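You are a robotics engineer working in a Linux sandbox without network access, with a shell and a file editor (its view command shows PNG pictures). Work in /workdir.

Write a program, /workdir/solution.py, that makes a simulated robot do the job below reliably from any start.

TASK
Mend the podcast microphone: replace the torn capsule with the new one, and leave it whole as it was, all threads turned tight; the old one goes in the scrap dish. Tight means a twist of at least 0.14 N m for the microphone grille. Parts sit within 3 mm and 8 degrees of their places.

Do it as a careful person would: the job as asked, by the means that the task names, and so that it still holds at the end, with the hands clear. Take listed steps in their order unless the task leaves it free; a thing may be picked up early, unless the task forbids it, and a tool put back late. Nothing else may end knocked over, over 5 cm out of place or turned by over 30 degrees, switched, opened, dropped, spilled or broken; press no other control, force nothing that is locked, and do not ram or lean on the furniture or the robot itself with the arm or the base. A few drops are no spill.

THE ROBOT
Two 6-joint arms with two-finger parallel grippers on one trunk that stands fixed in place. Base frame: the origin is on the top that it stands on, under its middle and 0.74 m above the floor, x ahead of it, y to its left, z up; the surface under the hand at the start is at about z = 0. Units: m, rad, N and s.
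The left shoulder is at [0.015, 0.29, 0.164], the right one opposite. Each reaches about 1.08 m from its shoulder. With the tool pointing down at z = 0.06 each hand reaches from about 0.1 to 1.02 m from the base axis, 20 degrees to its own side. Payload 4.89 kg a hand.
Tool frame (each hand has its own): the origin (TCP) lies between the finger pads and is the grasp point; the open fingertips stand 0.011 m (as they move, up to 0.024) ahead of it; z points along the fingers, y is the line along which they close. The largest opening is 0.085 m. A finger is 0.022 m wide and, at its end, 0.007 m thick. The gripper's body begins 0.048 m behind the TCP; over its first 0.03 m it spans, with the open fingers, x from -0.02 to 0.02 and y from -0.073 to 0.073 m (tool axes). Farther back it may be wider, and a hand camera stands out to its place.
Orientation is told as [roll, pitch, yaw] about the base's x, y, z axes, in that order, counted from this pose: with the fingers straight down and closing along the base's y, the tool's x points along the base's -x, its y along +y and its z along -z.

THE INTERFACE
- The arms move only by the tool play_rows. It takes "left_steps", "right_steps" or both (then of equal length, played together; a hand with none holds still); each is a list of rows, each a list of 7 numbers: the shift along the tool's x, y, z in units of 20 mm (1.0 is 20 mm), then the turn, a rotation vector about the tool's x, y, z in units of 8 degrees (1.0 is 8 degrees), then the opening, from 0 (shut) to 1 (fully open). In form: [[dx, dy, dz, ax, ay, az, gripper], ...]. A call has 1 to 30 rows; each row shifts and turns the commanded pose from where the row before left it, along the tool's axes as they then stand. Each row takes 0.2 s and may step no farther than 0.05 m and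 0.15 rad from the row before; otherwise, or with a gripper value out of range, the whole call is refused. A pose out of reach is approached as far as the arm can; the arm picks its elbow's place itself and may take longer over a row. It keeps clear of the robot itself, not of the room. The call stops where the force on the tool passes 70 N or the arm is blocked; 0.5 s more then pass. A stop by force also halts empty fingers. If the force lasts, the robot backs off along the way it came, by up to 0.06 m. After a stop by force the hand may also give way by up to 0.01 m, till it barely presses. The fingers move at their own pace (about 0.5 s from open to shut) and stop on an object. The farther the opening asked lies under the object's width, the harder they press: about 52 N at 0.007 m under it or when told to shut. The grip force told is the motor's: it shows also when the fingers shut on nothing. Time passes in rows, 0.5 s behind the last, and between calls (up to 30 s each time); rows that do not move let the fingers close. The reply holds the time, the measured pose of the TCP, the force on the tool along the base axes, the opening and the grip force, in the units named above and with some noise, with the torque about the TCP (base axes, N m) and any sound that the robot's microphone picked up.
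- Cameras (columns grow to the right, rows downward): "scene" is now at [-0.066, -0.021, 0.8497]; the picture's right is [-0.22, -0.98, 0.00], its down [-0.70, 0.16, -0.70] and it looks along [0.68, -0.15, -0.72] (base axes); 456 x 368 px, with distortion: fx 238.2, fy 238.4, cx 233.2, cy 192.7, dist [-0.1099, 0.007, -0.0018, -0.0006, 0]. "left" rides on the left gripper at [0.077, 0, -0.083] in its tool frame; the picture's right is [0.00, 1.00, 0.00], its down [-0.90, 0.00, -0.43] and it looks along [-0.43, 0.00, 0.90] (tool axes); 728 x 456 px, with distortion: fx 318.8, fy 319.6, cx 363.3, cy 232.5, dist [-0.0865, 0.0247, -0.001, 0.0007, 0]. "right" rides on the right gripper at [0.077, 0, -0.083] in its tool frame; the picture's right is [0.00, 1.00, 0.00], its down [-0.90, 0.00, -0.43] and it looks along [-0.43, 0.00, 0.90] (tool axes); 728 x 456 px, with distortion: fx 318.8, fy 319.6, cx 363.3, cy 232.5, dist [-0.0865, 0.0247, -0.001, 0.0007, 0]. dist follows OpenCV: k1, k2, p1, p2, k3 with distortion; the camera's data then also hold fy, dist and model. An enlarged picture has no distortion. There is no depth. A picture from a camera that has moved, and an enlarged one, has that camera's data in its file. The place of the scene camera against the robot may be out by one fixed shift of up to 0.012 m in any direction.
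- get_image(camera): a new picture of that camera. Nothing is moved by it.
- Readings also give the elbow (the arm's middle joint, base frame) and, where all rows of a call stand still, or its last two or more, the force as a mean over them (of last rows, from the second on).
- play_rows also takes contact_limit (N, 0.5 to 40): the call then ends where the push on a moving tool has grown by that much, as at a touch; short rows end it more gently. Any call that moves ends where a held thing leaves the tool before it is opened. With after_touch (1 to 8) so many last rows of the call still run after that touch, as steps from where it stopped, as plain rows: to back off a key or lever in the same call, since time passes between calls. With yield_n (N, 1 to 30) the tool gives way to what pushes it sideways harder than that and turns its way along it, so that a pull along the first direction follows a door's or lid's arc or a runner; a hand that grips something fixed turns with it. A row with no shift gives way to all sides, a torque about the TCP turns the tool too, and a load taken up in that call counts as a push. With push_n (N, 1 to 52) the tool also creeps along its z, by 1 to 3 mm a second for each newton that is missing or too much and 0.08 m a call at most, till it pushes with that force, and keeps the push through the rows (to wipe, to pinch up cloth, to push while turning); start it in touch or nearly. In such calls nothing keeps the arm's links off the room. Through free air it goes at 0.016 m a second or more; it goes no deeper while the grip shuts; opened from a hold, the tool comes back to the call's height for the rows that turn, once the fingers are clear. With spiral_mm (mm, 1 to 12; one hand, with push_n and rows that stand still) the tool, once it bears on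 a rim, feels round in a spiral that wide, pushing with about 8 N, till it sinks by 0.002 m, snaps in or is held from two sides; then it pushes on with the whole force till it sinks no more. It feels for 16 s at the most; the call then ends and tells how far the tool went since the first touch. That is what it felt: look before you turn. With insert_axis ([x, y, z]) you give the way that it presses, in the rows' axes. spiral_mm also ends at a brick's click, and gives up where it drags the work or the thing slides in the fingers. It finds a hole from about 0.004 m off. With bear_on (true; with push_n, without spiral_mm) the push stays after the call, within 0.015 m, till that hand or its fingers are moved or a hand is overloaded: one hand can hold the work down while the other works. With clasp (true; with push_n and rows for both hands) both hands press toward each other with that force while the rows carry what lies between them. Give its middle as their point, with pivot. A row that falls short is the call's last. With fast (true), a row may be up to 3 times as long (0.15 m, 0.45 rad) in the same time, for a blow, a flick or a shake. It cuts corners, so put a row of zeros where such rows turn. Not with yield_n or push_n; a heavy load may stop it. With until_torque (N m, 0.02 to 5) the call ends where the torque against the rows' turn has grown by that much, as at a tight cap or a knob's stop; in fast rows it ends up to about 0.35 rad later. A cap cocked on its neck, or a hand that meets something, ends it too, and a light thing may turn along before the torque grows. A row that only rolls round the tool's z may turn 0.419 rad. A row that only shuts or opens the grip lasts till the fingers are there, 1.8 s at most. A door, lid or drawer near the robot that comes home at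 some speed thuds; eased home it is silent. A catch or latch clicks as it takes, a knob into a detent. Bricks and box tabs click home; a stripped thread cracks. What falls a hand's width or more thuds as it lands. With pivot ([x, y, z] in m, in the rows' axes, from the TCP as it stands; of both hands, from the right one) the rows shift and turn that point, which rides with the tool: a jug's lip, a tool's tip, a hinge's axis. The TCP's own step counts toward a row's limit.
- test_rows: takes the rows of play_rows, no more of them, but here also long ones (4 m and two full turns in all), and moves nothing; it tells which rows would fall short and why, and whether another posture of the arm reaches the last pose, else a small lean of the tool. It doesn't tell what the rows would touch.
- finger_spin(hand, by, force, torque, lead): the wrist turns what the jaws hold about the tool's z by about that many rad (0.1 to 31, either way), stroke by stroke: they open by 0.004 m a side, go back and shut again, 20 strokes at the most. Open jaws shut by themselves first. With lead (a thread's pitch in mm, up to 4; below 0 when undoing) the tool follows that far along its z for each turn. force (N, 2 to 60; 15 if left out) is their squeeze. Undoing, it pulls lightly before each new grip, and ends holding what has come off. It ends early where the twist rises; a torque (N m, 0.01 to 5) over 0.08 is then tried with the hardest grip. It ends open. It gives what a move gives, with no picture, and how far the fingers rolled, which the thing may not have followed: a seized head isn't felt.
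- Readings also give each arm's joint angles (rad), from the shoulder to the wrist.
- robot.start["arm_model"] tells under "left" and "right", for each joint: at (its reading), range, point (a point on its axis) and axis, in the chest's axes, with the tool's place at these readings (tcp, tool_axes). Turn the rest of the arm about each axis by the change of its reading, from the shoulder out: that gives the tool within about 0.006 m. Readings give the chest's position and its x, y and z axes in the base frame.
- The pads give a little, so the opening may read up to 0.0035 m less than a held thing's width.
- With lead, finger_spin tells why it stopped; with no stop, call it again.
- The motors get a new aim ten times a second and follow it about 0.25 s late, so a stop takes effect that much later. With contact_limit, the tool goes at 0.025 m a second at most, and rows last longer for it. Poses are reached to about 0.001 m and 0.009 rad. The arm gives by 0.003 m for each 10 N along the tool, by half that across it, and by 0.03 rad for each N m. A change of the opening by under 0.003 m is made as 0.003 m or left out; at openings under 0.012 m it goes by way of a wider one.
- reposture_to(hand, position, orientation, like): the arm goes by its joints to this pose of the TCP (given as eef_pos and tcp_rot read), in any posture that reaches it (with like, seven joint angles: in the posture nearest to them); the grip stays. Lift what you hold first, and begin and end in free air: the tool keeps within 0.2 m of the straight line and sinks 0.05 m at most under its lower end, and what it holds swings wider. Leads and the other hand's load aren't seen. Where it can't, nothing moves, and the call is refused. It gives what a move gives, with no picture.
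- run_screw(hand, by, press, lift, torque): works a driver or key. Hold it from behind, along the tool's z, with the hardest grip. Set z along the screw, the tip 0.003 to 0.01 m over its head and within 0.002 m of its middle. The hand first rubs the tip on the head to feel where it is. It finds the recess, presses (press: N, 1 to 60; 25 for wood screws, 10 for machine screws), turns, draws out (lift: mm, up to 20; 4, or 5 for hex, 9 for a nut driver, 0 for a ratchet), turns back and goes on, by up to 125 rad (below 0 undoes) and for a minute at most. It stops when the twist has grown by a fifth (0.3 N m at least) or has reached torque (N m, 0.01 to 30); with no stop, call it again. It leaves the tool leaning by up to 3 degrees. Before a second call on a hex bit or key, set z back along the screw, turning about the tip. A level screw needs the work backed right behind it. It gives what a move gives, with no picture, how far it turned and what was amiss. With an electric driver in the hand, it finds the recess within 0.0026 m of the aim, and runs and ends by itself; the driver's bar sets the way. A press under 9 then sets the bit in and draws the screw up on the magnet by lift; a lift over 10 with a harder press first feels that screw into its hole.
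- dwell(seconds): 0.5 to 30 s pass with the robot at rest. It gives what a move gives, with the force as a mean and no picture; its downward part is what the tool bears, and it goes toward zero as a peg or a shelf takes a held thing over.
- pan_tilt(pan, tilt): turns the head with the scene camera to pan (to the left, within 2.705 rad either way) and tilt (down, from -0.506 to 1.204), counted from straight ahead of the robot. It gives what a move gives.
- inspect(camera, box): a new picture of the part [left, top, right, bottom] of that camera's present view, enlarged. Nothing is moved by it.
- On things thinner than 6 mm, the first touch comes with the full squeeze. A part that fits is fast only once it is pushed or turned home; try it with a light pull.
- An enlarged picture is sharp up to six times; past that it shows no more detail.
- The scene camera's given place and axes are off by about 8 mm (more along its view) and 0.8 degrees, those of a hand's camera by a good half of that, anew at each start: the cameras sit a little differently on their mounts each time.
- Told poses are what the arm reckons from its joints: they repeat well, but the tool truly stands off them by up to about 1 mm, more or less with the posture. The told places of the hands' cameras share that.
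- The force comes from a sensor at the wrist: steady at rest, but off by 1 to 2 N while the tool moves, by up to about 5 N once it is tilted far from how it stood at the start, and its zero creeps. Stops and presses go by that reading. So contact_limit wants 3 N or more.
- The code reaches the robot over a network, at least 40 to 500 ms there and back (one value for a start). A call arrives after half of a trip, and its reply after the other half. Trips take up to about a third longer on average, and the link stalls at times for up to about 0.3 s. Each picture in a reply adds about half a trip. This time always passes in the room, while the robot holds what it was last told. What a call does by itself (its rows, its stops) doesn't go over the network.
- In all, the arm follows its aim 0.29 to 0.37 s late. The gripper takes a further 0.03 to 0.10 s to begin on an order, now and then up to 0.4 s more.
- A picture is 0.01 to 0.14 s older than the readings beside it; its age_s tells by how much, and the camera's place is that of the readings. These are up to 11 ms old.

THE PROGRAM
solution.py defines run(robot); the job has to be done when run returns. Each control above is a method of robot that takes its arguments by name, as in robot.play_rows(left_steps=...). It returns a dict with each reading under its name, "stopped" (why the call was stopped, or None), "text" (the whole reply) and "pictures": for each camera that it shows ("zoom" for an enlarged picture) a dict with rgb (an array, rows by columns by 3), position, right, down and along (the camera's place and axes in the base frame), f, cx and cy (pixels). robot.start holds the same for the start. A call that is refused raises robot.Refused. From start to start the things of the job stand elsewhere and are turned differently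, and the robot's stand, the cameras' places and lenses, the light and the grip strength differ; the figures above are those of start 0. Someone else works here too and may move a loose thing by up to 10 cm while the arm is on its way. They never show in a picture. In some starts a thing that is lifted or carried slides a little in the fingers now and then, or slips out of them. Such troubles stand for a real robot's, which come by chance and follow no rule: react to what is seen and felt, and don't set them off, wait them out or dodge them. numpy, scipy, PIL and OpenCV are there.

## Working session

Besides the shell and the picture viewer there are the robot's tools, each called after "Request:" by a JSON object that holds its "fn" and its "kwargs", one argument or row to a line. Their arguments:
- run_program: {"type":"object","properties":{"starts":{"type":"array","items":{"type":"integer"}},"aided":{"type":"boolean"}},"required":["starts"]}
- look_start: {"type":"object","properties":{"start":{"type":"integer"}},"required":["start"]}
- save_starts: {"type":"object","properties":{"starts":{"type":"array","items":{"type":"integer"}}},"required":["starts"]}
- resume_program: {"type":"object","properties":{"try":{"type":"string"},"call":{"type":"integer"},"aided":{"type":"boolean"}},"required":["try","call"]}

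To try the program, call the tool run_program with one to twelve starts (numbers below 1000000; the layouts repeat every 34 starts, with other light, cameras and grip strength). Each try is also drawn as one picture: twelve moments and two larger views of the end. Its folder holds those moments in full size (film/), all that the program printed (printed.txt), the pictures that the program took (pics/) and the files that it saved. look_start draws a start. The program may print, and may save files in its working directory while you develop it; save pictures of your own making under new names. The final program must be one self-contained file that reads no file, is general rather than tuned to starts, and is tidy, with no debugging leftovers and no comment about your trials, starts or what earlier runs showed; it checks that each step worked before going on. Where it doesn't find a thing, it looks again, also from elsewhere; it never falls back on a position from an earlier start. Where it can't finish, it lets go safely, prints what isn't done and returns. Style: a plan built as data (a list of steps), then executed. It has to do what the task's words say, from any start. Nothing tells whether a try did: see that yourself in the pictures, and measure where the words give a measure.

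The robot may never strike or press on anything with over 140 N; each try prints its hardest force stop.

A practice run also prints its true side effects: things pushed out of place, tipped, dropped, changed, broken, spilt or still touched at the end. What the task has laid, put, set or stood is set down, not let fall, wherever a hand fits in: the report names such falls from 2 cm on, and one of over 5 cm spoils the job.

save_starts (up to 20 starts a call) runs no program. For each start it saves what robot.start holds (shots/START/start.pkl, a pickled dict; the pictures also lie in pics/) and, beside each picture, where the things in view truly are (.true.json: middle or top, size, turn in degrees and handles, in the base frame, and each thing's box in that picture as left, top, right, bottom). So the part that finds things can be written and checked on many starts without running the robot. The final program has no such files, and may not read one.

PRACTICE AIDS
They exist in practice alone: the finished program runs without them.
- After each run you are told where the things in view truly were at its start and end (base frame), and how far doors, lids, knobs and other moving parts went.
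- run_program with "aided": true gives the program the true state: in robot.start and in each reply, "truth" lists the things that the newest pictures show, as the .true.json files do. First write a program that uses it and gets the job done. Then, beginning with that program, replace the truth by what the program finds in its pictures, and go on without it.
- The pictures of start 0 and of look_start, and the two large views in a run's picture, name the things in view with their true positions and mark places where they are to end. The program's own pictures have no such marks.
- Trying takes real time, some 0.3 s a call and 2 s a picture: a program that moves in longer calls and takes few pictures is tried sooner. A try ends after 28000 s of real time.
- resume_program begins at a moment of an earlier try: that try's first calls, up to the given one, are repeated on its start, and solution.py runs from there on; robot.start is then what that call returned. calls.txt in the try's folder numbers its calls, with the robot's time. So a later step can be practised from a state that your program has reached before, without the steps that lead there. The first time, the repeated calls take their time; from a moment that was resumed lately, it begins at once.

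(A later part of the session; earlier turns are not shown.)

```bash
cd /workdir; wc -l src/*; cat src/45_skills.py
```

```text
   77 src/00_head.py
  246 src/10_vision.py
  142 src/20_things.py
  231 src/30_arm.py
  233 src/40_bench.py
  382 src/45_skills.py
   48 src/50_plan.py
 1359 total


# ---------------------------------------------------------------- the skills

ROLL = 2.7             # how far the wrist rolls either way
TIPPING = pointing(115 * DEG, -30 * DEG)      # of the hand at the dish, with the arm well off the table
CARRYING = 0.046       # opening at which the empty foam is firmly held
TIGHT = 0.26           # N m, well over what the grille needs


def survey(bench, mic):
    view = bench.find(mic)
    try:
        bench.calibrate()
        bench.trace_mat(view)
    except Setback:
        mic.state = ASTRAY
        raise


def find_spare(bench, capsule):
    holder = bench.holder
    holder.solids = HOLDER_SHAPE + [Raised(solid, HOLDER_SEAT) for solid in capsule.solids]
    bench.find(holder)
    holder.solids = HOLDER_SHAPE
    capsule.position, capsule.axes, capsule.state = holder.position + HOLDER_SEAT * UP, holder.axes, DOWN


def seek(bench, part):
    """Look for a part: on the microphone or in the dish if it was last there, else where it was taken from, then anywhere."""
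    hand, mic, dish = bench.hand, bench.mic, bench.dish
    if apart(part.position, mic.position) < 0.04:
        part.position, part.axes, part.state = mic.seat_of(part) + 0.025 * UP, mic.axes, ON
        hand.opening = FULL_OPENING
        bench.hover(mic.position, pointing())
        bench.watch()
        if bench.measure(part, 0.03) > part.plain:
            return
    if part.name == 'torn capsule' and apart(part.position, dish.position) < dish.radius:
        floor = dish.position * FLAT + DISH_FLOOR * UP
        bench.travel(floor + 0.11 * UP, TIPPING)
        view = bench.view(hand, floor, 0.06)
        _, lying, turns = part.stances()[0]
        part.place(floor + 0.006 * UP, lying)
        if bench.confirm(view, part, 0.035, turns):
            part.state = SCRAPPED
            return
    if part.rest:
        (part.position, part.axes), part.state, part.rest = part.rest, DOWN, None
    else:
        part.state = ASTRAY
        bench.find(part)


def grasp(bench, part, axes, squeeze):
    """Go down over the part and close the fingers on it."""
    hand = bench.hand
    hand.opening = part.opening
    hand.go(part.grasp_point(axes), axes, step=0.005, contact_limit=8)
    bench.mic.strip(part)
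    hand.grip(squeeze)
    if not hand.gripping() or abs(hand.width - 2 * part.radius) > 0.008:
        raise Setback(f'the fingers have missed the {part.name}')


def reach_for(bench, part, axes):
    """Hover over a part on the microphone, with the part's pose known."""
    bench.hand.opening = part.opening
    if part in bench.mic.stack:
        bench.sight_mic(axes)
        part.position, part.axes = bench.mic.seat_of(part), bench.mic.axes
    else:
        bench.hover(part.position, axes)


def lift_clear(bench, part, slack=0.01):
    """Raise a part that has come free, and see that it hangs over the microphone."""
    hand, mic = bench.hand, bench.mic
    hand.take(part, TAKEN)
    bench.let_go()
    hand.go(hand.aim[0] + (mic.top + 0.01 + slack - part.position[2]) * UP, step=0.012, rest=1)
    bench.watch()
    bench.measure(part, slack)
    if part.position[2] < mic.top:
        raise Setback(f'the {part.name} is not clear of the microphone')


def pull_off(bench, foam):
    """Squeezed foam clings to the grille and slides in the fingers; it is off when the squeeze fades."""
    hand, axes = bench.hand, pointing(foam.yaw)
    reach_for(bench, foam, axes)
    bench.steady()
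    grasp(bench, foam, axes, 0.053)
    for height in [0.021] * 2 + [0.01] * 6:
        hand.shift(height, step=0.0055)
        if hand.read('gripper_force') < 4:
            break
    hand.shift(0.01, step=0.0055)
    hand.grip(CARRYING)
    foam.position = hand.position - (foam.hold + SLIDE / 2) * UP
    lift_clear(bench, foam, SLIDE / 2 + 0.005)
    foam.position, foam.axes = hand.position * FLAT + foam.position[2] * UP, np.eye(3)
    hand.take(foam, TAKEN)


def unscrew(bench, grille):
    hand = bench.hand
    reach_for(bench, grille, pointing())
    hand.roll_to(-ROLL)
    hand.tare()
    grasp(bench, grille, hand.aim[1], grille.squeeze)
    for stroke in range(9):
        if not hand.finds_fast(6):
            break
        if stroke:
            hand.grip(grille.opening)
            hand.roll_to(-ROLL)
            hand.grip(grille.squeeze)
        hand.roll_to(ROLL, pitch=PITCH)
    else:
        raise Setback('the grille does not come off')
    grille.position = hand.position - grille.hold * UP
    lift_clear(bench, grille)
    hand.roll_to(hand.wrist(pointing()))


def lift_off(bench, screen):
    reach_for(bench, screen, pointing())
    grasp(bench, screen, pointing(), screen.squeeze)
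    lift_clear(bench, screen)


def unplug(bench, capsule):
    hand = bench.hand
    reach_for(bench, capsule, pointing())
    bench.steady()
    reach_for(bench, capsule, pointing())
    hand.tare()
    grasp(bench, capsule, pointing(heading(capsule.axes)), capsule.squeeze)
    hand.take(capsule, HELD)
    for pull in range(16):
        if (hand.strain(0.004) > -3 and pull > 1) or hand.push < -60:
            break
    if hand.push < -3:
        hand.leave(ON)
        raise Setback(f'the {capsule.name} does not come out')
    hand.shift(0.015)
    bench.let_go()


def park(bench, part):
    """Set the part down on a free spot of the mat."""
    hand = bench.hand
    axes, bay = hand.resting()
    spot = bench.free_spot(part, bay)
    for _ in range(3):
        bench.make_way(spot)
        bench.hover(*hand.pose_for(spot, axes))
        bench.review()
        before, spot = spot, bench.free_spot(part, bay)
        if apart(before, spot) < 0.025:
            break
    foot = spot + part.rise(axes) * UP - part.height / 2 * axes[:, 2]
    bench.travel(*hand.pose_for(foot + 0.03 * UP, axes))
    if hand.lower(foot[2], 3) > 0.009:
        raise Setback(f'something is in the way of the {part.name}')
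    axes = part.axes if part.lying else upright(part.axes)
    part.place(part.middle * FLAT + (MAT + part.rise(axes)) * UP, axes)
    hand.leave(DOWN)
    hand.grip(min(part.opening + 0.01, FULL_OPENING))
    hand.go(hand.aim[0] + 0.07 * UP, rest=1)
    if not bench.confirm(bench.view(hand, part.middle, part.height), part):
        raise Setback(f'the {part.name} is not where it was put')


def pick_up(bench, part, state=HELD):
    """Take a part from the mat. If it has fallen against another, that one is taken away first."""
    hand = bench.hand
    hand.opening = part.opening
    bench.make_way(part.position)
    axes = pointing() if part.lying else part.grips()[0]
    bench.hover(part.grasp_point(axes) - 0.06 * axes[:, 2], axes)
    bench.review()
    if part.lying and part.name == 'new capsule':
        raise Setback('the new capsule has fallen over')

    def gap(axes, things=bench.standing(part)):
        return clearance(part.grasp_point(axes), axes, part.opening, things)

    axes = max((axes for axes in part.grips() if abs(hand.wrist(axes)) < ROLL), key=gap)
    for other in bench.standing(part) if part.lying else []:
        if isinstance(other, Part) and not other.keyed and not other.lying and gap(axes, [other]) < 0.002:
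            return pick_up(bench, other, TAKEN)
    bench.make_way(part.position)
    bench.hover(part.grasp_point(axes) - 0.06 * axes[:, 2], axes)
    bench.travel(part.grasp_point(axes) - 0.06 * axes[:, 2], axes)
    view = bench.view(hand, part.middle - 0.005 * UP, part.height)
    if not bench.confirm(view, part):
        raise Setback(f'the {part.name} is not where it was')
    if part.name == 'new capsule':
        bench.holder.position = part.position - HOLDER_SEAT * UP
        bench.bearing(view, bench.holder, HOLDER_SHAPE)
        part.axes = bench.holder.axes
        axes = part.grips()[0]
    part.rest = part.position, part.axes
    grasp(bench, part, axes, part.squeeze)
    hand.take(part, TAKEN if part.lying and not part.keyed else state)
    hand.go(hand.aim[0] + 0.02 * UP, step=0.01)


def scrap(bench, capsule):
    """Lay the capsule in the dish. The hand leans, so that the capsule has not far to tip."""
    hand, dish, axes = bench.hand, bench.dish, TIPPING
    offset = axes @ ((capsule.middle - hand.position) @ hand.axes)
    for _ in range(4):
        place = dish.position
        bench.make_way(place)
        bench.hover(place - offset, axes)
        if not bench.confirm(bench.view(hand, place, 0.09), dish):
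            bench.find(dish)
        elif apart(place, dish.position) < 0.01:
            break
    else:
        raise Setback('the dish does not stay in its place')
    floor = dish.position * FLAT + DISH_FLOOR * UP
    bench.travel(floor + 0.05 * UP - offset, axes)
    for _ in range(2):
        hand.move(floor - offset, step=0.005, contact_limit=3)
        if capsule.middle[2] < DISH_FLOOR + 0.026:
            break
    else:
        raise Setback('something is in the way in the dish')
    hand.leave(ASTRAY)
    hand.grip(0.038)
    hand.go(hand.aim[0] - 0.02 * axes[:, 2] + 0.02 * UP)


def hold_over(bench, part, gap, aside=0.0):
    hand, mic = bench.hand, bench.mic
    hand.settle(*hand.pose_for(mic.at(z=mic.top + gap) + aside, mic.axes if part.keyed else hand.righted()), step=0.02)


def line_up(bench, part):
    """Bring the held part straight over the microphone's top."""
    hand, mic = bench.hand, bench.mic
    bench.sight_mic(hand.pose_for(part.position, hand.righted())[1])
    bench.watch()
    for gap in (SLIDE, 0.006, 0.006, 0.006):
        hold_over(bench, part, gap)
        if bench.measure(part, gap - 0.003) < part.plain:
            raise Setback(f'the {part.name} does not show as it should in the fingers')
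        if gap < 0.01 and apart(part.position, mic.position) < 1.2 * MM and part.tilt < 4 * DEG:
            return hold_over(bench, part, 0.004)
    raise Setback(f'the {part.name} does not line up')


def set_on(bench, part, leeway):
    """Lower the held part onto the microphone, to within the leeway of its seat."""
    line_up(bench, part)
    if bench.hand.lower(bench.mic.seat_of(part)[2], 4) > leeway:
        raise Setback(f'the {part.name} does not go on')


def off_seat(bench, part):
    """Let go of the part, and tell how far the cameras see it from its seat."""
    hand, mic = bench.hand, bench.mic
    hand.grip(part.opening)
    hand.go(hand.aim[0] - 0.02 * hand.aim[1][:, 2])
    hand.settle(mic.seat_of(part) + (part.height + 0.05) * UP, pointing())
    part.position, part.axes = mic.seat_of(part) + 0.01 * UP, mic.axes
    if bench.measure(part, 0.015) < part.plain or part.tilt > 5 * DEG:
        raise Setback(f'the {part.name} does not sit straight')
    return np.linalg.norm(part.position - mic.seat_of(part))


def sign_off(bench, part, miss):
    if miss > 0.002:
        raise Setback(f'the {part.name} sits {miss / MM:.1f} mm from its place')
    bench.mic.dress(bench.mic.stack + [part])
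    part.state = FITTED


def plug_in(bench, capsule):
    """Feel the plug into its slot, press it till it snaps in, and try it with a light pull."""
    hand, seat = bench.hand, bench.mic.seat_of(capsule)[2]
    line_up(bench, capsule)
    hand.tare()
    for way in (0, AHEAD, -AHEAD, LEFT, -LEFT):
        hold_over(bench, capsule, 0.003, 1.5 * MM * way)
        if hand.lower(seat, 5) > 0.005:
            hand.wiggle(10)
        if capsule.position[2] < seat + 0.005:
            break
        hand.shift(0.006)
    else:
        raise Setback('the plug does not find its slot')
    for _ in range(16):
        if hand.strain(-0.003) > 48 or 'snap' in str(hand.readings.get('heard')):
            break
    hand.relax()
    if not hand.finds_fast(3):
        raise Setback('the new capsule has not snapped in')
    hand.leave(ON)
    sign_off(bench, capsule, off_seat(bench, capsule))


def put_on(bench, screen):
    set_on(bench, screen, 0.005)
    bench.hand.leave(ON)
    sign_off(bench, screen, off_seat(bench, screen))


def screw_on(bench, grille):
    hand = bench.hand
    set_on(bench, grille, 0.008)
    hand.leave(ON)
    centre = bench.mic.seat_of(grille) + (grille.hold + 0.002) * UP

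    def regrip():
        hand.grip(grille.opening)
        hand.roll_to(ROLL)
        hand.settle(centre, pointing(heading(hand.aim[1])))
        hand.tare()
        hand.grip(0.041)

    for _ in range(10):
        regrip()
        hand.shift(-0.005, step=0.002, contact_limit=4)
        if hand.roll_to(-ROLL, pitch=PITCH, step=0.3, until_torque=0.1):
            regrip()
            if any(not hand.roll(-0.05, rest=2) and hand.twist > TIGHT for _ in range(20)):
                break
    else:
        raise Setback('the grille does not get tight')
    sign_off(bench, grille, off_seat(bench, grille))


def slide_on(bench, foam):
    """Foam goes on straight only from a light grip; once well on, it is let go and pushed home from the top."""
    hand, mic = bench.hand, bench.mic
    line_up(bench, foam)
    hand.leave(ON)
    hand.shift(-0.04, step=0.005, contact_limit=14)
    miss = off_seat(bench, foam)
    if miss > 0.002:
        hand.grip(0.022)
        hand.move(mic.at(z=mic.seat_of(foam)[2] + foam.height + 0.018), step=0.005, contact_limit=10)
        miss = off_seat(bench, foam)
    sign_off(bench, foam, miss)


def recover(bench, thing):
    """Get the hands free after a setback; what is still in the fingers stays there."""
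    hand = bench.hand
    if hand.load and not hand.gripping():
        hand.grip(max(hand.opening - 0.004, 0))
        if not hand.gripping():
            hand.leave(ASTRAY)
    if hand.load and hand.shift(0.02, step=0.003, contact_limit=8):
        hand.leave(ASTRAY)
    if hand.load and not hand.load.keyed:
        hand.load.state = TAKEN
        hand.grip(min(hand.opening, CARRYING))
    if not hand.load:
        hand.grip(min(max(hand.width + 0.014, hand.opening), FULL_OPENING))
        if isinstance(thing, Part) and thing not in bench.mic.stack:
            thing.state = ASTRAY
    hand.move(hand.aim[0] * FLAT + max(hand.aim[0][2], bench.safe_height(), 0.26) * UP, step=0.02)
    bench.let_go()


def withdraw(bench):
    """Set down what the hand still holds, and take both hands away."""
    hand = bench.hand
    if hand.load:
        with suppress(Setback):
            bench.hover(bench.free_spot(hand.load, hand.load.bay), pointing())
        hand.lower(MAT - 0.02, 3)
        hand.leave(DOWN)
        hand.grip(min(hand.width + 0.014, FULL_OPENING))
    hand.move(hand.aim[0] * FLAT + LOOKOUT * UP)
    bench.stand_by()
```

```bash
cd /workdir; cat src/40_bench.py src/50_plan.py
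```

```text
# ---------------------------------------------------------------- keeping track of things

ON_A_LEVEL = (5 * MM, 5 * MM, 0, 0, 0, 0.1)                       # spreads of shift and turn in a fit
SLIDING = (5 * MM, 5 * MM, 0, 0, 0, 0)
TURNING = (2 * MM, 2 * MM, 0, 0, 0, 0.5)
UNCALIBRATED = (4 * MM, 4 * MM, 4 * MM, 0.008, 0.008, 0.008)
DRIFTING = (1 * MM, 1 * MM, 0, 0, 0, 0)
SLIDE = 0.04                                                      # room for a load to slide in the fingers
LOOKOUT = 0.34                                                    # height from which the mat is searched
WATCHING = pointing(-90 * DEG, 55 * DEG)                          # gives the helper's camera a level view


class Bench:
    """The two arms, and what they know about the things."""

    def __init__(self, robot):
        readings = dict(robot.start)
        self.hand, self.helper = Arm(robot, 'right', readings), Arm(robot, 'left', readings)
        self.things = {name: Part(name, **data) for name, data in PARTS.items()}
        self.mic = Microphone([self.things[name] for name in ('torn capsule', 'pop screen', 'grille', 'foam')])
        for part in self.mic.stack:
            part.state = ON
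        self.dish = Thing('dish', DISH_SHAPE, radius=0.068, height=0.022, turns=turns_about(UP, range(0, 180, 15)))
        self.holder = Thing('holder', HOLDER_SHAPE, radius=0.025, height=0.022, plain=0.33)
        self.things.update({thing.name: thing for thing in (self.mic, self.dish, self.holder)})
        self.mat = None
        self.steadying = False

    def standing(self, but=None):
        return [thing for thing in self.things.values() if thing.state == DOWN and thing is not but]

    def view(self, arm, point=None, radius=None):
        solid = [thing for thing in self.things.values()
                 if thing.state != ASTRAY and thing is not self.dish and thing not in self.mic.stack]
        return View(arm.picture(point, radius), arm.mount, [self.hand.gripper(), self.helper.gripper(), *solid])

    # room

    def trace_mat(self, view):
        mat = Body(MAT_SHAPE, self.mic.position)
        search([view], mat, (0.15, 0.3, 0))
        fit([view], [mat], {mat: ON_A_LEVEL})
        if view.agreement(mat)[0] < 0.5:
            raise Setback('the mat is not to be seen')
        self.mat = mat

    def room(self, points, but):
        """How far these places on the mat are from its border and from the things on it."""
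        gaps = [apart(points, thing.middle) - thing.spread for thing in self.standing(but)]
        if self.mat:
            gaps += list((MAT_SHAPE[0].high - abs((points - self.mat.position) @ self.mat.axes)).T[:2])
        return np.min([np.ones(len(points)), *gaps], axis=0)

    def free_spot(self, part, bay):
        spots = self.mic.position + grid((0.25, 0.25, 0), 0.01)[0]
        cramped = np.maximum(part.radius + 0.045 - self.room(spots, part), 0)
        return spots[np.argmin(apart(spots, self.mic.at(-0.14, bay)) + 10 * cramped)]

    # ways

    def safe_height(self):
        """The lowest height at which the hand and its load pass over the microphone."""
        load = self.hand.load
        hang = self.hand.position[2] - load.middle[2] + load.rise(load.axes) if load else 0.01
        tops = [thing.top for thing in self.things.values() if thing.state in (ON, DOWN)]
        return max(tops, default=0.2) + hang + SLIDE

    def travel(self, position, axes):
        """Take the hand up, across and down to a pose."""
        hand = self.hand
        if apart(position, hand.aim[0]) > 0.02:
            height = max(self.safe_height(), position[2])
            if hand.aim[0][2] < height - 0.005:
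                hand.go(hand.aim[0] * FLAT + height * UP, step=0.03)
            if position[2] < height - 0.005:
                hand.go(position * FLAT + height * UP, axes, step=0.03)
        hand.settle(position, axes, step=0.03)

    def hover(self, point, axes):
        self.travel(point * FLAT + self.safe_height() * UP, axes)

    def watch(self):
        """The helper looks at the top of the microphone from the left."""
        place = self.mic.at(0, 0.25, 0.165) - WATCHING @ self.helper.lens_place
        if np.linalg.norm(place - self.helper.aim[0]) > 0.012:
            self.helper.opening = FULL_OPENING
            self.helper.go(place, WATCHING, rest=1)

    def stand_by(self):
        place = self.mic.at(0.05, 0.40, 0.36)
        if np.linalg.norm(place - self.helper.aim[0]) > 0.05:
            self.helper.go(place, pointing(-90 * DEG))

    def make_way(self, point):
        if point[1] > self.mic.position[1] + 0.03:
            self.stand_by()

    def steady(self):
        """The helper grips the microphone's body and presses it down."""
        helper, body = self.helper, self.mic.at(z=0.08)
        axes = max((pointing(yaw * DEG, 55 * DEG) for yaw in (-80, -65, -95, -50, -110, -125)),
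                   key=lambda axes: clearance(body, axes, 0.07, self.standing(self.mic)))
        place = body - 0.005 * axes[:, 2] * FLAT
        self.watch()
        helper.opening = 0.07
        helper.go(place - 0.07 * axes[:, 2], axes)
        self.steadying = True
        helper.go(place, step=0.005, contact_limit=10)
        helper.grip(0.0)
        if abs(helper.width - 0.047) > 0.005:
            raise Setback('the helper has missed the microphone')
        helper.shift(-0.002)

    def let_go(self):
        if self.steadying:
            helper, self.steadying = self.helper, False
            helper.grip(0.075)
            helper.go(helper.aim[0] - 0.07 * helper.aim[1][:, 2])
            self.watch()

    # looking

    def confirm(self, view, thing, span=0.012, turns=STRAIGHT):
        """Whether the thing shows close to its last place. If so, its pose is brought up to date."""
        before = thing.position, thing.axes
        search([view], thing, span * FLAT, turns)
        fit([view], [thing], {thing: ON_A_LEVEL})
        if view.agreement(thing)[0] > thing.plain:
            return True
        thing.position, thing.axes = before
        return False

    def discover(self, view, thing, spans):
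        """Whether the thing is within the spans round its last place. Each stance's best match gets a close look."""
        before, middle, found = (thing.position, thing.axes), thing.middle, []
        for height, axes, turns in thing.stances():
            thing.place(middle * FLAT + height * UP, axes)
            search([view], thing, spans, turns, allowed=lambda points: self.room(points, thing) > 0.005)
            fit([view], [thing], {thing: ON_A_LEVEL})
            close = self.view(self.hand, thing.middle, thing.radius + thing.height / 2)
            self.confirm(close, thing, 0.008, END_FOR_END if thing.lying else STRAIGHT)
            found.append((close.agreement(thing)[0] * view.faces(thing), thing.position, thing.axes))
        score, *pose = max(found, key=lambda each: each[0])
        thing.position, thing.axes = pose if score > thing.plain + 0.1 else before
        return score > thing.plain + 0.1

    @staticmethod
    def bearing(view, thing, key):
        """Take the thing's turn from its key, the solids that are not round."""
        view.screens = [each for each in view.screens if each is not thing]
        body = Body(key, thing.position, thing.axes, height=2 * thing.height)
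        search([view], body, 0.002 * FLAT, turns_about(UP, range(-60, 61, 4)), SHARP)
        fit([view], [body], {body: TURNING}, NEAR[2:])
        thing.axes = body.axes

    def review(self):
        """Follow the larger loose things that should be in sight but have been moved."""
        view = self.view(self.hand)
        for thing in self.standing(self.holder):
            if thing.radius > 0.015 and view.faces(thing) and not self.confirm(view, thing):
                self.discover(view, thing, 0.12 * FLAT)

    def find(self, thing):
        """Search the whole mat, from one lookout after the other. Returns the view that shows the thing."""
        self.stand_by()
        for x, y in ((-0.08, 0), (-0.08, -0.12), (-0.08, 0.12), (-0.02, 0)):
            self.travel(self.mic.at(x, y, LOOKOUT), pointing())
            view = self.view(self.hand)
            if (thing.state == DOWN and self.confirm(view, thing)) or self.discover(view, thing, (0.3, 0.45, 0)):
                thing.state = DOWN
                return view
        raise Setback(f'the {thing.name} is not to be seen')

    def sight_mic(self, axes):
        """Hover over the microphone and measure its place and its turn afresh."""
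        mic = self.mic
        for _ in range(4):
            place = mic.position
            self.hover(place, axes)
            view = self.view(self.hand, mic.at(z=0.115), 0.075)
            if not self.confirm(view, mic):
                self.find(mic)
            elif apart(place, mic.position) < 0.005:
                break
        else:
            raise Setback('the microphone does not stay in its place')
        if all(part.keyed for part in mic.stack):
            self.bearing(self.view(self.hand, mic.at(z=mic.top - 0.012), 0.04), mic, mic.solids[1:])

    def measure(self, part, slack):
        """Both cameras measure a part on or over the microphone, within slack of its height. Tells how well it shows."""
        mic, before = self.mic, (part.position, part.axes)
        point = (part.position + mic.at(z=mic.top)) / 2 + 0.01 * UP
        own, side = (self.view(arm, point, part.radius + 0.03 + slack) for arm in (self.hand, self.helper))
        fit([own], [mic], {mic: SLIDING})
        if own.agreement(mic)[0] < mic.plain:
            raise Setback('the microphone is not in its place')
        fit([side], [mic], {side.mount: DRIFTING})
        search([own, side], part, (0.006, 0.002, slack))
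        fit([own], [part], {part: (0, 3 * MM, 3 * MM, 3 * DEG * part.keyed, 0, 0)}, NEAR[1:])
        search([side], part, (0.008, 0, 0.002), turns_about(LEFT, range(-24, 25, 3)), SHARP, toll=0.4)
        score = (own.agreement(part)[0] + side.agreement(part)[0]) / 2
        if score < 0.3:
            part.position, part.axes = before
        if self.hand.load is part:
            self.hand.take(part, part.state)
        return score

    def calibrate(self):
        """The microphone, seen from above and from three sides, shows how the cameras sit on their mounts."""
        hand, mic = self.hand, self.mic
        place, views, places = mic.position, [], []
        hand.mount, self.helper.mount = Body(), Body()
        for height, yaw in ((0.33, 0), (0.25, -120), (0.25, 120), (0.25, 0)):
            hand.settle(mic.at(z=height), hand.aim[1])
            hand.roll(yaw * DEG - heading(hand.aim[1]), rest=1)
            views.append(self.view(hand, mic.at(z=0.12), 0.08))
            search(views[-1:], mic, 0.025 * FLAT)
            places.append(mic.position)
            mic.position = place
        mic.position = np.mean(places[1:], axis=0)
        hand.mount.position = views[-1].axes @ (places[-1] - mic.position)
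        fit(views, [mic], {mic: SLIDING, hand.mount: UNCALIBRATED}, FAR)
        self.watch()
        views.append(self.view(self.helper, mic.at(z=0.11), 0.105))
        place = mic.position
        search(views[-1:], mic, (0.02, 0, 0.02))
        self.helper.mount.position, mic.position = views[-1].axes @ (mic.position - place), place
        fit(views[-1:], [mic], {self.helper.mount: UNCALIBRATED})
        if min(view.agreement(mic)[0] for view in views) < mic.plain:
            raise Setback('the views of the microphone do not agree')


# ---------------------------------------------------------------- the plan

# A step brings a thing into its goal state; ways names the skill that goes on from each other state.
Step = namedtuple('Step', 'text thing goal ways')

LOOSE = {ASTRAY: seek, DOWN: pick_up, TAKEN: park}

PLAN = [
    Step('find the microphone', 'microphone', DOWN, {ASTRAY: survey}),
    Step('find the scrap dish', 'dish', DOWN, {ASTRAY: Bench.find}),
    Step('find the new capsule', 'new capsule', DOWN, {ASTRAY: find_spare}),
    Step('take off the foam', 'foam', DOWN, {ON: pull_off, **LOOSE}),
    Step('take off the grille', 'grille', DOWN, {ON: unscrew, **LOOSE}),
    Step('take off the pop screen', 'pop screen', DOWN, {ON: lift_off, **LOOSE}),
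    Step('scrap the torn capsule', 'torn capsule', SCRAPPED, {ON: unplug, HELD: scrap, **LOOSE}),
    Step('plug in the new capsule', 'new capsule', FITTED, {HELD: plug_in, ON: unplug, **LOOSE}),
    Step('put on the pop screen', 'pop screen', FITTED, {HELD: put_on, ON: lift_off, **LOOSE}),
    Step('screw on the grille', 'grille', FITTED, {HELD: screw_on, ON: unscrew, **LOOSE}),
    Step('put on the foam', 'foam', FITTED, {HELD: slide_on, ON: pull_off, **LOOSE}),
]
MOST_SKILLS, MOST_SETBACKS = 30, 10          # in one step, before the job is given up


def carry_out(bench, step, errors):
    """Work on the step's thing, or first on what the hand holds. Tells whether the goal was reached."""
    setbacks = 0
    for _ in range(MOST_SKILLS):
        if bench.things[step.thing].state == step.goal or setbacks == MOST_SETBACKS:
            break
        thing = bench.hand.load or bench.things[step.thing]
        try:
            step.ways[thing.state](bench, thing)
        except errors as setback:
            setbacks += 1
            print(f'Setback in the step "{step.text}": {setback}.')
            with suppress(*errors):
                recover(bench, thing)
    return bench.things[step.thing].state == step.goal


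def run(robot):
    bench, errors = Bench(robot), (Setback, robot.Refused)
    left_over = list(itertools.dropwhile(lambda step: carry_out(bench, step, errors), PLAN))
    with suppress(*errors):
        withdraw(bench)
    print('Not done: ' + '; '.join(step.text for step in left_over) + '.' if left_over else 'The microphone is mended.')
```

```bash
cd /workdir; cat src/00_head.py src/10_vision.py
```

```text
"""Mend the podcast microphone: strip it, swap its capsule and build it up again.

The right hand does the work. The left hand watches from the side and holds the
microphone down when something has to be pulled off it. Things are found by
matching their outlines to the edges in the pictures of the hand cameras.
Lengths are in m, except in the drawings of shapes, which are in mm.
"""
import itertools
from collections import namedtuple
from contextlib import suppress

import cv2
import numpy as np
from scipy.spatial.transform import Rotation

MM, DEG = 1e-3, np.pi / 180
AHEAD, LEFT, UP = np.eye(3)
FLAT = AHEAD + LEFT
STRAIGHT, END_FOR_END = [0 * UP], [0 * UP, np.pi * UP]
WORKPLACE = 0.55, 0.0                            # the search begins here, well within both arms' reach

SKIN = 0.3 * MM                                  # depth from which a solid hides what lies in it
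SIGHT_STEPS = np.r_[np.geomspace(0.006, 0.5, 30), np.linspace(0.52, 0.92, 18)]   # along a line of sight
END_ON = 0.3                                     # an edge that looks shorter than this share of it is left out
FAINT_EDGE = 0.015                               # slope of the log brightness that counts as half an edge
PIXEL_DOUBT = 3.0                                # spread of one edge point's position

# A way to compare outlines: blur of the picture, slope of half an edge, pixels between points and between trials
Focus = namedtuple('Focus', 'blur slope spacing step')
ROUGH, EVEN, SHARP = Focus(2, FAINT_EDGE, 6, 2.5), Focus(1, FAINT_EDGE, 4, 2), Focus(0.5, 0.12, 3, 1)
NEAR, FAR = (10, 6, 4, 2.5, 2.5), (24, 16, 10, 6, 4, 2.5, 2.5)   # reach of the edge search, round by round


class Setback(Exception):
    """A step went wrong; it may be tried again."""


def spin(vector):
    return Rotation.from_rotvec(vector).as_matrix()


def pointing(yaw=0.0, lean=0.0):
    """Tool axes with the fingers down, turned by yaw and leant so that they point toward that side."""
    return spin(yaw * UP) @ spin(-lean * LEFT) @ np.diag([-1.0, 1.0, -1.0])


def heading(axes):
    """The yaw of a frame whose y axis is about level."""
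    return np.arctan2(-axes[0, 1], axes[1, 1])


def wrapped(angle):
    return (angle + np.pi) % (2 * np.pi) - np.pi


def upright(axes):
    """These axes, with z turned straight up by the shortest way."""
    return Rotation.align_vectors(UP, axes[:, 2])[0].as_matrix() @ axes


def turns_about(axis, degrees):
    return [angle * DEG * axis for angle in degrees]


def apart(a, b):
    """Distance in the level."""
    return np.linalg.norm((a - b)[..., :2], axis=-1)


def grid(spans, step):
    """Middles of the cells, at most a step wide, that fill a box of these half widths."""
    spans = np.asarray(spans, float)
    counts = np.maximum(np.ceil(2 * spans / step), 1).astype(int)
    cells = np.indices(counts).reshape(3, -1).T
    return ((cells + 0.5) / counts * 2 - 1) * spans, spans / counts


# ---------------------------------------------------------------- shapes

class Lathe:
    """A solid of revolution. The profile lists (radius, height, whether a line shows there) from the foot up."""

    def __init__(self, *profile):
        rows = np.array(profile, float)
        self.r, self.z, self.crease = rows[:, 0] * MM, rows[:, 1] * MM, rows[:, 2] > 0

    def depth(self, points):
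        """How deep the points lie in the solid; outside it, that is less than zero."""
        height = points[..., 2]
        ends = np.minimum(height - self.z[0], self.z[-1] - height)
        return np.minimum(ends, np.interp(height, self.z, self.r) - apart(points, 0))

    def edges(self, eye, spacing):
        """Points and directions of the creases, and of the outline as seen from the eye."""
        r, z = np.r_[0, self.r, 0], np.r_[self.z[0], self.z, self.z[-1]]
        out, up = np.diff(z), -np.diff(r)
        points, directions = [], []
        for i in range(1, len(r) - 1):
            angle = np.linspace(0, 2 * np.pi, int(2 * np.pi * r[i] / spacing) + 8, endpoint=False)
            radial = np.c_[np.cos(angle), np.sin(angle), 0 * angle]
            below, above = (out[k] * (radial @ eye - r[i]) + up[k] * (eye[2] - z[i]) > 0 for k in (i - 1, i))
            seen = below | above if self.crease[i - 1] else below != above
            points.append(r[i] * radial[seen] + z[i] * UP)
            directions.append(np.cross(UP, radial[seen]))
            cosine = (r[i] - up[i] * (eye[2] - z[i]) / max(out[i], 1e-9)) / np.hypot(*eye[:2])
            if out[i] > 0 and abs(cosine) < 1:
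                for angle in np.arctan2(eye[1], eye[0]) + np.array([1, -1]) * np.arccos(cosine):
                    radial = np.array([np.cos(angle), np.sin(angle), 0])
                    line = segment(r[i] * radial + z[i] * UP, r[i + 1] * radial + z[i + 1] * UP, spacing)
                    points.append(line[0])
                    directions.append(line[1])
        return np.vstack(points), np.vstack(directions)


class Block:
    """A box between two corners; a flat one is just a drawn rectangle."""

    def __init__(self, low, high):
        self.low, self.high = np.array(low) * MM, np.array(high) * MM

    def depth(self, points):
        return np.minimum(points - self.low, self.high - points).min(-1)

    def edges(self, eye, spacing):
        corners = np.unique(list(itertools.product(*zip(self.low, self.high))), axis=0)
        lines = [segment(a, b, spacing) for a, b in itertools.combinations(corners, 2) if (a != b).sum() == 1]
        return np.vstack([line[0] for line in lines]), np.vstack([line[1] for line in lines])


class Raised:
    """A solid that stands at some height in its body, and may be turned there."""

    def __init__(self, solid, height, axes=np.eye(3)):
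        self.solid, self.shift, self.axes = solid, height * UP, axes

    def depth(self, points):
        return self.solid.depth((points - self.shift) @ self.axes)

    def edges(self, eye, spacing):
        points, directions = self.solid.edges((eye - self.shift) @ self.axes, spacing)
        return points @ self.axes.T + self.shift, directions @ self.axes.T


def segment(a, b, spacing):
    length = np.linalg.norm(b - a)
    count = int(length / spacing + 0.5)
    share = (np.arange(count)[:, None] + 0.5) / max(count, 1)
    return a + share * (b - a), np.tile((b - a) / length, (count, 1))


class Body:
    """Solids with a common pose. One without solids stands for the error in a camera's told pose."""

    def __init__(self, solids=(), position=(0, 0, 0), axes=np.eye(3), radius=0.0, height=0.0):
        self.solids, self.position, self.axes = list(solids), np.array(position, float), axes
        self.radius, self.height = radius, height

    @property
    def middle(self):
        return self.position + self.height / 2 * self.axes[:, 2]

    @property
    def tilt(self):
        return np.arccos(min(self.axes[2, 2], 1.0))

    def place(self, middle, axes):
        self.position, self.axes = middle - self.height / 2 * axes[:, 2], axes

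    def nudged(self, step):
        return self.position + step[:3], spin(step[3:]) @ self.axes

    def depth(self, points):
        local = (points - self.position) @ self.axes
        return np.max([solid.depth(local) for solid in self.solids], axis=0)


# ---------------------------------------------------------------- seeing

class View:
    """An undistorted picture in which the outlines of bodies are sought."""

    def __init__(self, picture, mount, screens=()):
        self.rgb, self.mount, self.screens = picture['rgb'], mount, list(screens)
        self.origin = np.array(picture['position'])
        self.axes = np.array([picture['right'], picture['down'], picture['along']])
        self.f, self.middle = picture['f'], np.array([picture['cx'], picture['cy']])
        self.size = np.array(self.rgb.shape[1::-1])
        self.tones = np.log(cv2.GaussianBlur(self.rgb.astype(np.float32), (0, 0), 0.9) + 15)
        self.grains = {}

    @property
    def eye(self):
        return self.origin - self.mount.position @ self.mount.axes @ self.axes

    def project(self, points, mount=None):
        shift, turn = mount or (self.mount.position, self.mount.axes)
        q = (points - self.origin) @ (turn @ self.axes).T + shift
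        return self.f * q[..., :2] / np.maximum(q[..., 2:], 1e-3) + self.middle

    def shows(self, pixels, margin=2):
        return ((pixels > margin) & (pixels < self.size - 1 - margin)).all(-1)

    def pixel(self, point):
        """The length that one pixel covers at this point."""
        return np.linalg.norm(point - self.eye) / self.f

    def hidden(self, points, screens):
        rays = points[:, None] + (self.eye - points)[:, None] * SIGHT_STEPS[:, None]
        return np.any([each.depth(rays).max(1) > SKIN for each in screens], axis=0)

    def faces(self, body):
        """Whether most of the body is in the picture and nothing else is in the way."""
        points = body.middle + grid((body.radius, body.radius, body.height / 2), body.radius / 2)[0] @ body.axes.T
        return np.mean(self.shows(self.project(points)) & ~self.hidden(points, set(self.screens) - {body})) > 0.7

    def outline(self, body, spacing=4):
        """The body's unhidden edge points in its own frame, with the edges' normals in the picture."""
        eye = (self.eye - body.position) @ body.axes
        parts = [solid.edges(eye, spacing * self.pixel(body.middle)) for solid in body.solids]
        local, along = (np.vstack(each) for each in zip(*parts))
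        points = local @ body.axes.T + body.position
        tangents = (self.project(points + 1e-4 * along @ body.axes.T) - self.project(points)) / 1e-4
        lengths = np.linalg.norm(tangents, axis=1)
        seen = (lengths * self.pixel(body.middle) > END_ON) & ~self.hidden(points, {body, *self.screens})
        return local[seen], tangents[seen, ::-1] * [1, -1] / lengths[seen, None]

    def grain(self, focus):
        """Per pixel the doubled angle of the edge there, as a vector that is long only at clear edges."""
        if focus not in self.grains:
            gx, gy = (cv2.Sobel(self.tones, cv2.CV_32F, *order, scale=1 / 8) for order in ((1, 0), (0, 1)))
            xx, yy, xy = (cv2.GaussianBlur(m.sum(2), (0, 0), focus.blur) for m in (gx * gx, gy * gy, gx * gy))
            self.grains[focus] = np.dstack([xx - yy, 2 * xy]) / (xx + yy + focus.slope ** 2)[..., None]
        return self.grains[focus]

    def agreement(self, body, shifts=np.zeros((1, 3)), focus=EVEN):
        """How well the picture's edges follow the body's (1 at best), for each shift of the body."""
        local, normals = self.outline(body, focus.spacing)
        pixels = self.project(local @ body.axes.T + body.position + shifts[:, None])
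        shown = self.shows(pixels)
        u, v = np.where(shown[..., None], pixels + 0.5, 0).astype(int).transpose(2, 0, 1)
        doubled = np.c_[normals[:, 0] ** 2 - normals[:, 1] ** 2, 2 * normals[:, 0] * normals[:, 1]]
        votes = (self.grain(focus)[v, u] * doubled).sum(-1) * shown
        return votes.sum(1) / (np.maximum(shown.sum(1), 0.4 * len(local)) + 40 / focus.spacing)

    def nearest_edges(self, pixels, normals, reach):
        """Signed distance along each normal to the clearest edge within reach, and how clear that is."""
        steps = np.arange(-reach - 1, reach + 1.1, 0.5)
        across = pixels[:, None] + steps[:, None] * normals[:, None]
        tangents = (normals[:, ::-1] * [1, -1])[:, None]
        strips = [(across + k * tangents).astype(np.float32) for k in (-2, -1, 0, 1, 2)]
        tones = np.mean([cv2.remap(self.tones, strip, None, cv2.INTER_LINEAR) for strip in strips], axis=0)
        slope = np.linalg.norm(tones[:, 2:] - tones[:, :-2], axis=2)
        before, at, after, steps = slope[:, :-2], slope[:, 1:-1], slope[:, 2:], steps[2:-2]
        merit = ((at > before) & (at >= after)) * np.sqrt(at) * np.exp(-(steps / reach) ** 2)
        best = np.arange(len(pixels)), merit.argmax(1)
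        before, at, after = before[best], at[best], after[best]
        offset = steps[best[1]] + 0.25 * (after - before) / np.maximum(2 * at - before - after, 1e-6)
        return offset, (merit[best] > 0) * at ** 2 / (at ** 2 + FAINT_EDGE ** 2)


def search(views, body, spans, turns=STRAIGHT, focus=ROUGH, allowed=None, toll=0.0):
    """Shift the body within the spans, and turn it about its middle by one of the turns, to where it agrees best.

    A turn has to gain more agreement than the toll for each of its radians.
    """
    middle, axes, pixel = body.middle, body.axes, views[0].pixel
    best = -1.0, body.position, axes
    tiles, half_tile = grid(spans, 90 * pixel(middle))
    for tile, turn in itertools.product(tiles, turns):
        body.place(middle + tile, spin(turn) @ axes)
        shifts = grid(half_tile, focus.step * pixel(body.middle))[0]
        shifts = shifts[allowed(body.middle + shifts)] if allowed else shifts
        if len(shifts) and views[0].shows(views[0].project(body.middle), -200):
            scores = np.mean([view.agreement(body, shifts, focus) for view in views], axis=0)
            score = scores.max() - toll * np.linalg.norm(turn)
            if score > best[0]:
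                best = score, body.position + shifts[scores.argmax()], body.axes
    _, body.position, body.axes = best


def fit(views, bodies, freedom, reaches=NEAR):
    """Move the bodies and mounts named in freedom (spread of shift and turn) till the outlines match."""
    free = list(freedom)
    spread = np.array([freedom[each] for each in free], float)
    loose = spread > 0
    moved = np.zeros(loose.sum())

    def poses(step):
        steps = np.zeros(spread.shape)
        steps[loose] = step * spread[loose]
        return {each: each.nudged(row) for each, row in zip(free, steps)}

    for reach in reaches:
        marks = []
        for view, body in itertools.product(views, bodies):
            local, normals = view.outline(body)
            pixels = view.project(local @ body.axes.T + body.position)
            shown = view.shows(pixels, reach + 3)
            if shown.any():
                offset, weight = view.nearest_edges(pixels[shown], normals[shown], reach)
                target = (pixels[shown] * normals[shown]).sum(1) + offset
                marks.append((view, body, local[shown], normals[shown], target, weight))
        if not marks:
            return

        def misses(step):
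            pose, rows = poses(step), []
            for view, body, local, normals, target, _ in marks:
                position, axes = pose.get(body, (body.position, body.axes))
                pixels = view.project(local @ axes.T + position, pose.get(view.mount))
                rows.append((pixels * normals).sum(1) - target)
            return np.concatenate(rows)

        step, unit = np.zeros(len(moved)), np.eye(len(moved))
        miss = misses(step)
        slopes = np.array([misses(1e-3 * row) - miss for row in unit]).T / 1e-3
        clear = np.concatenate([mark[-1] for mark in marks])
        for _ in range(8):
            weighted = slopes.T * clear / (1 + ((miss + slopes @ step) / (0.3 * reach)) ** 2) ** 2 / PIXEL_DOUBT ** 2
            step = -np.linalg.solve(weighted @ slopes + unit, weighted @ miss + moved)
        moved += step
        for each, (position, axes) in poses(step).items():
            each.position, each.axes = position, axes
```

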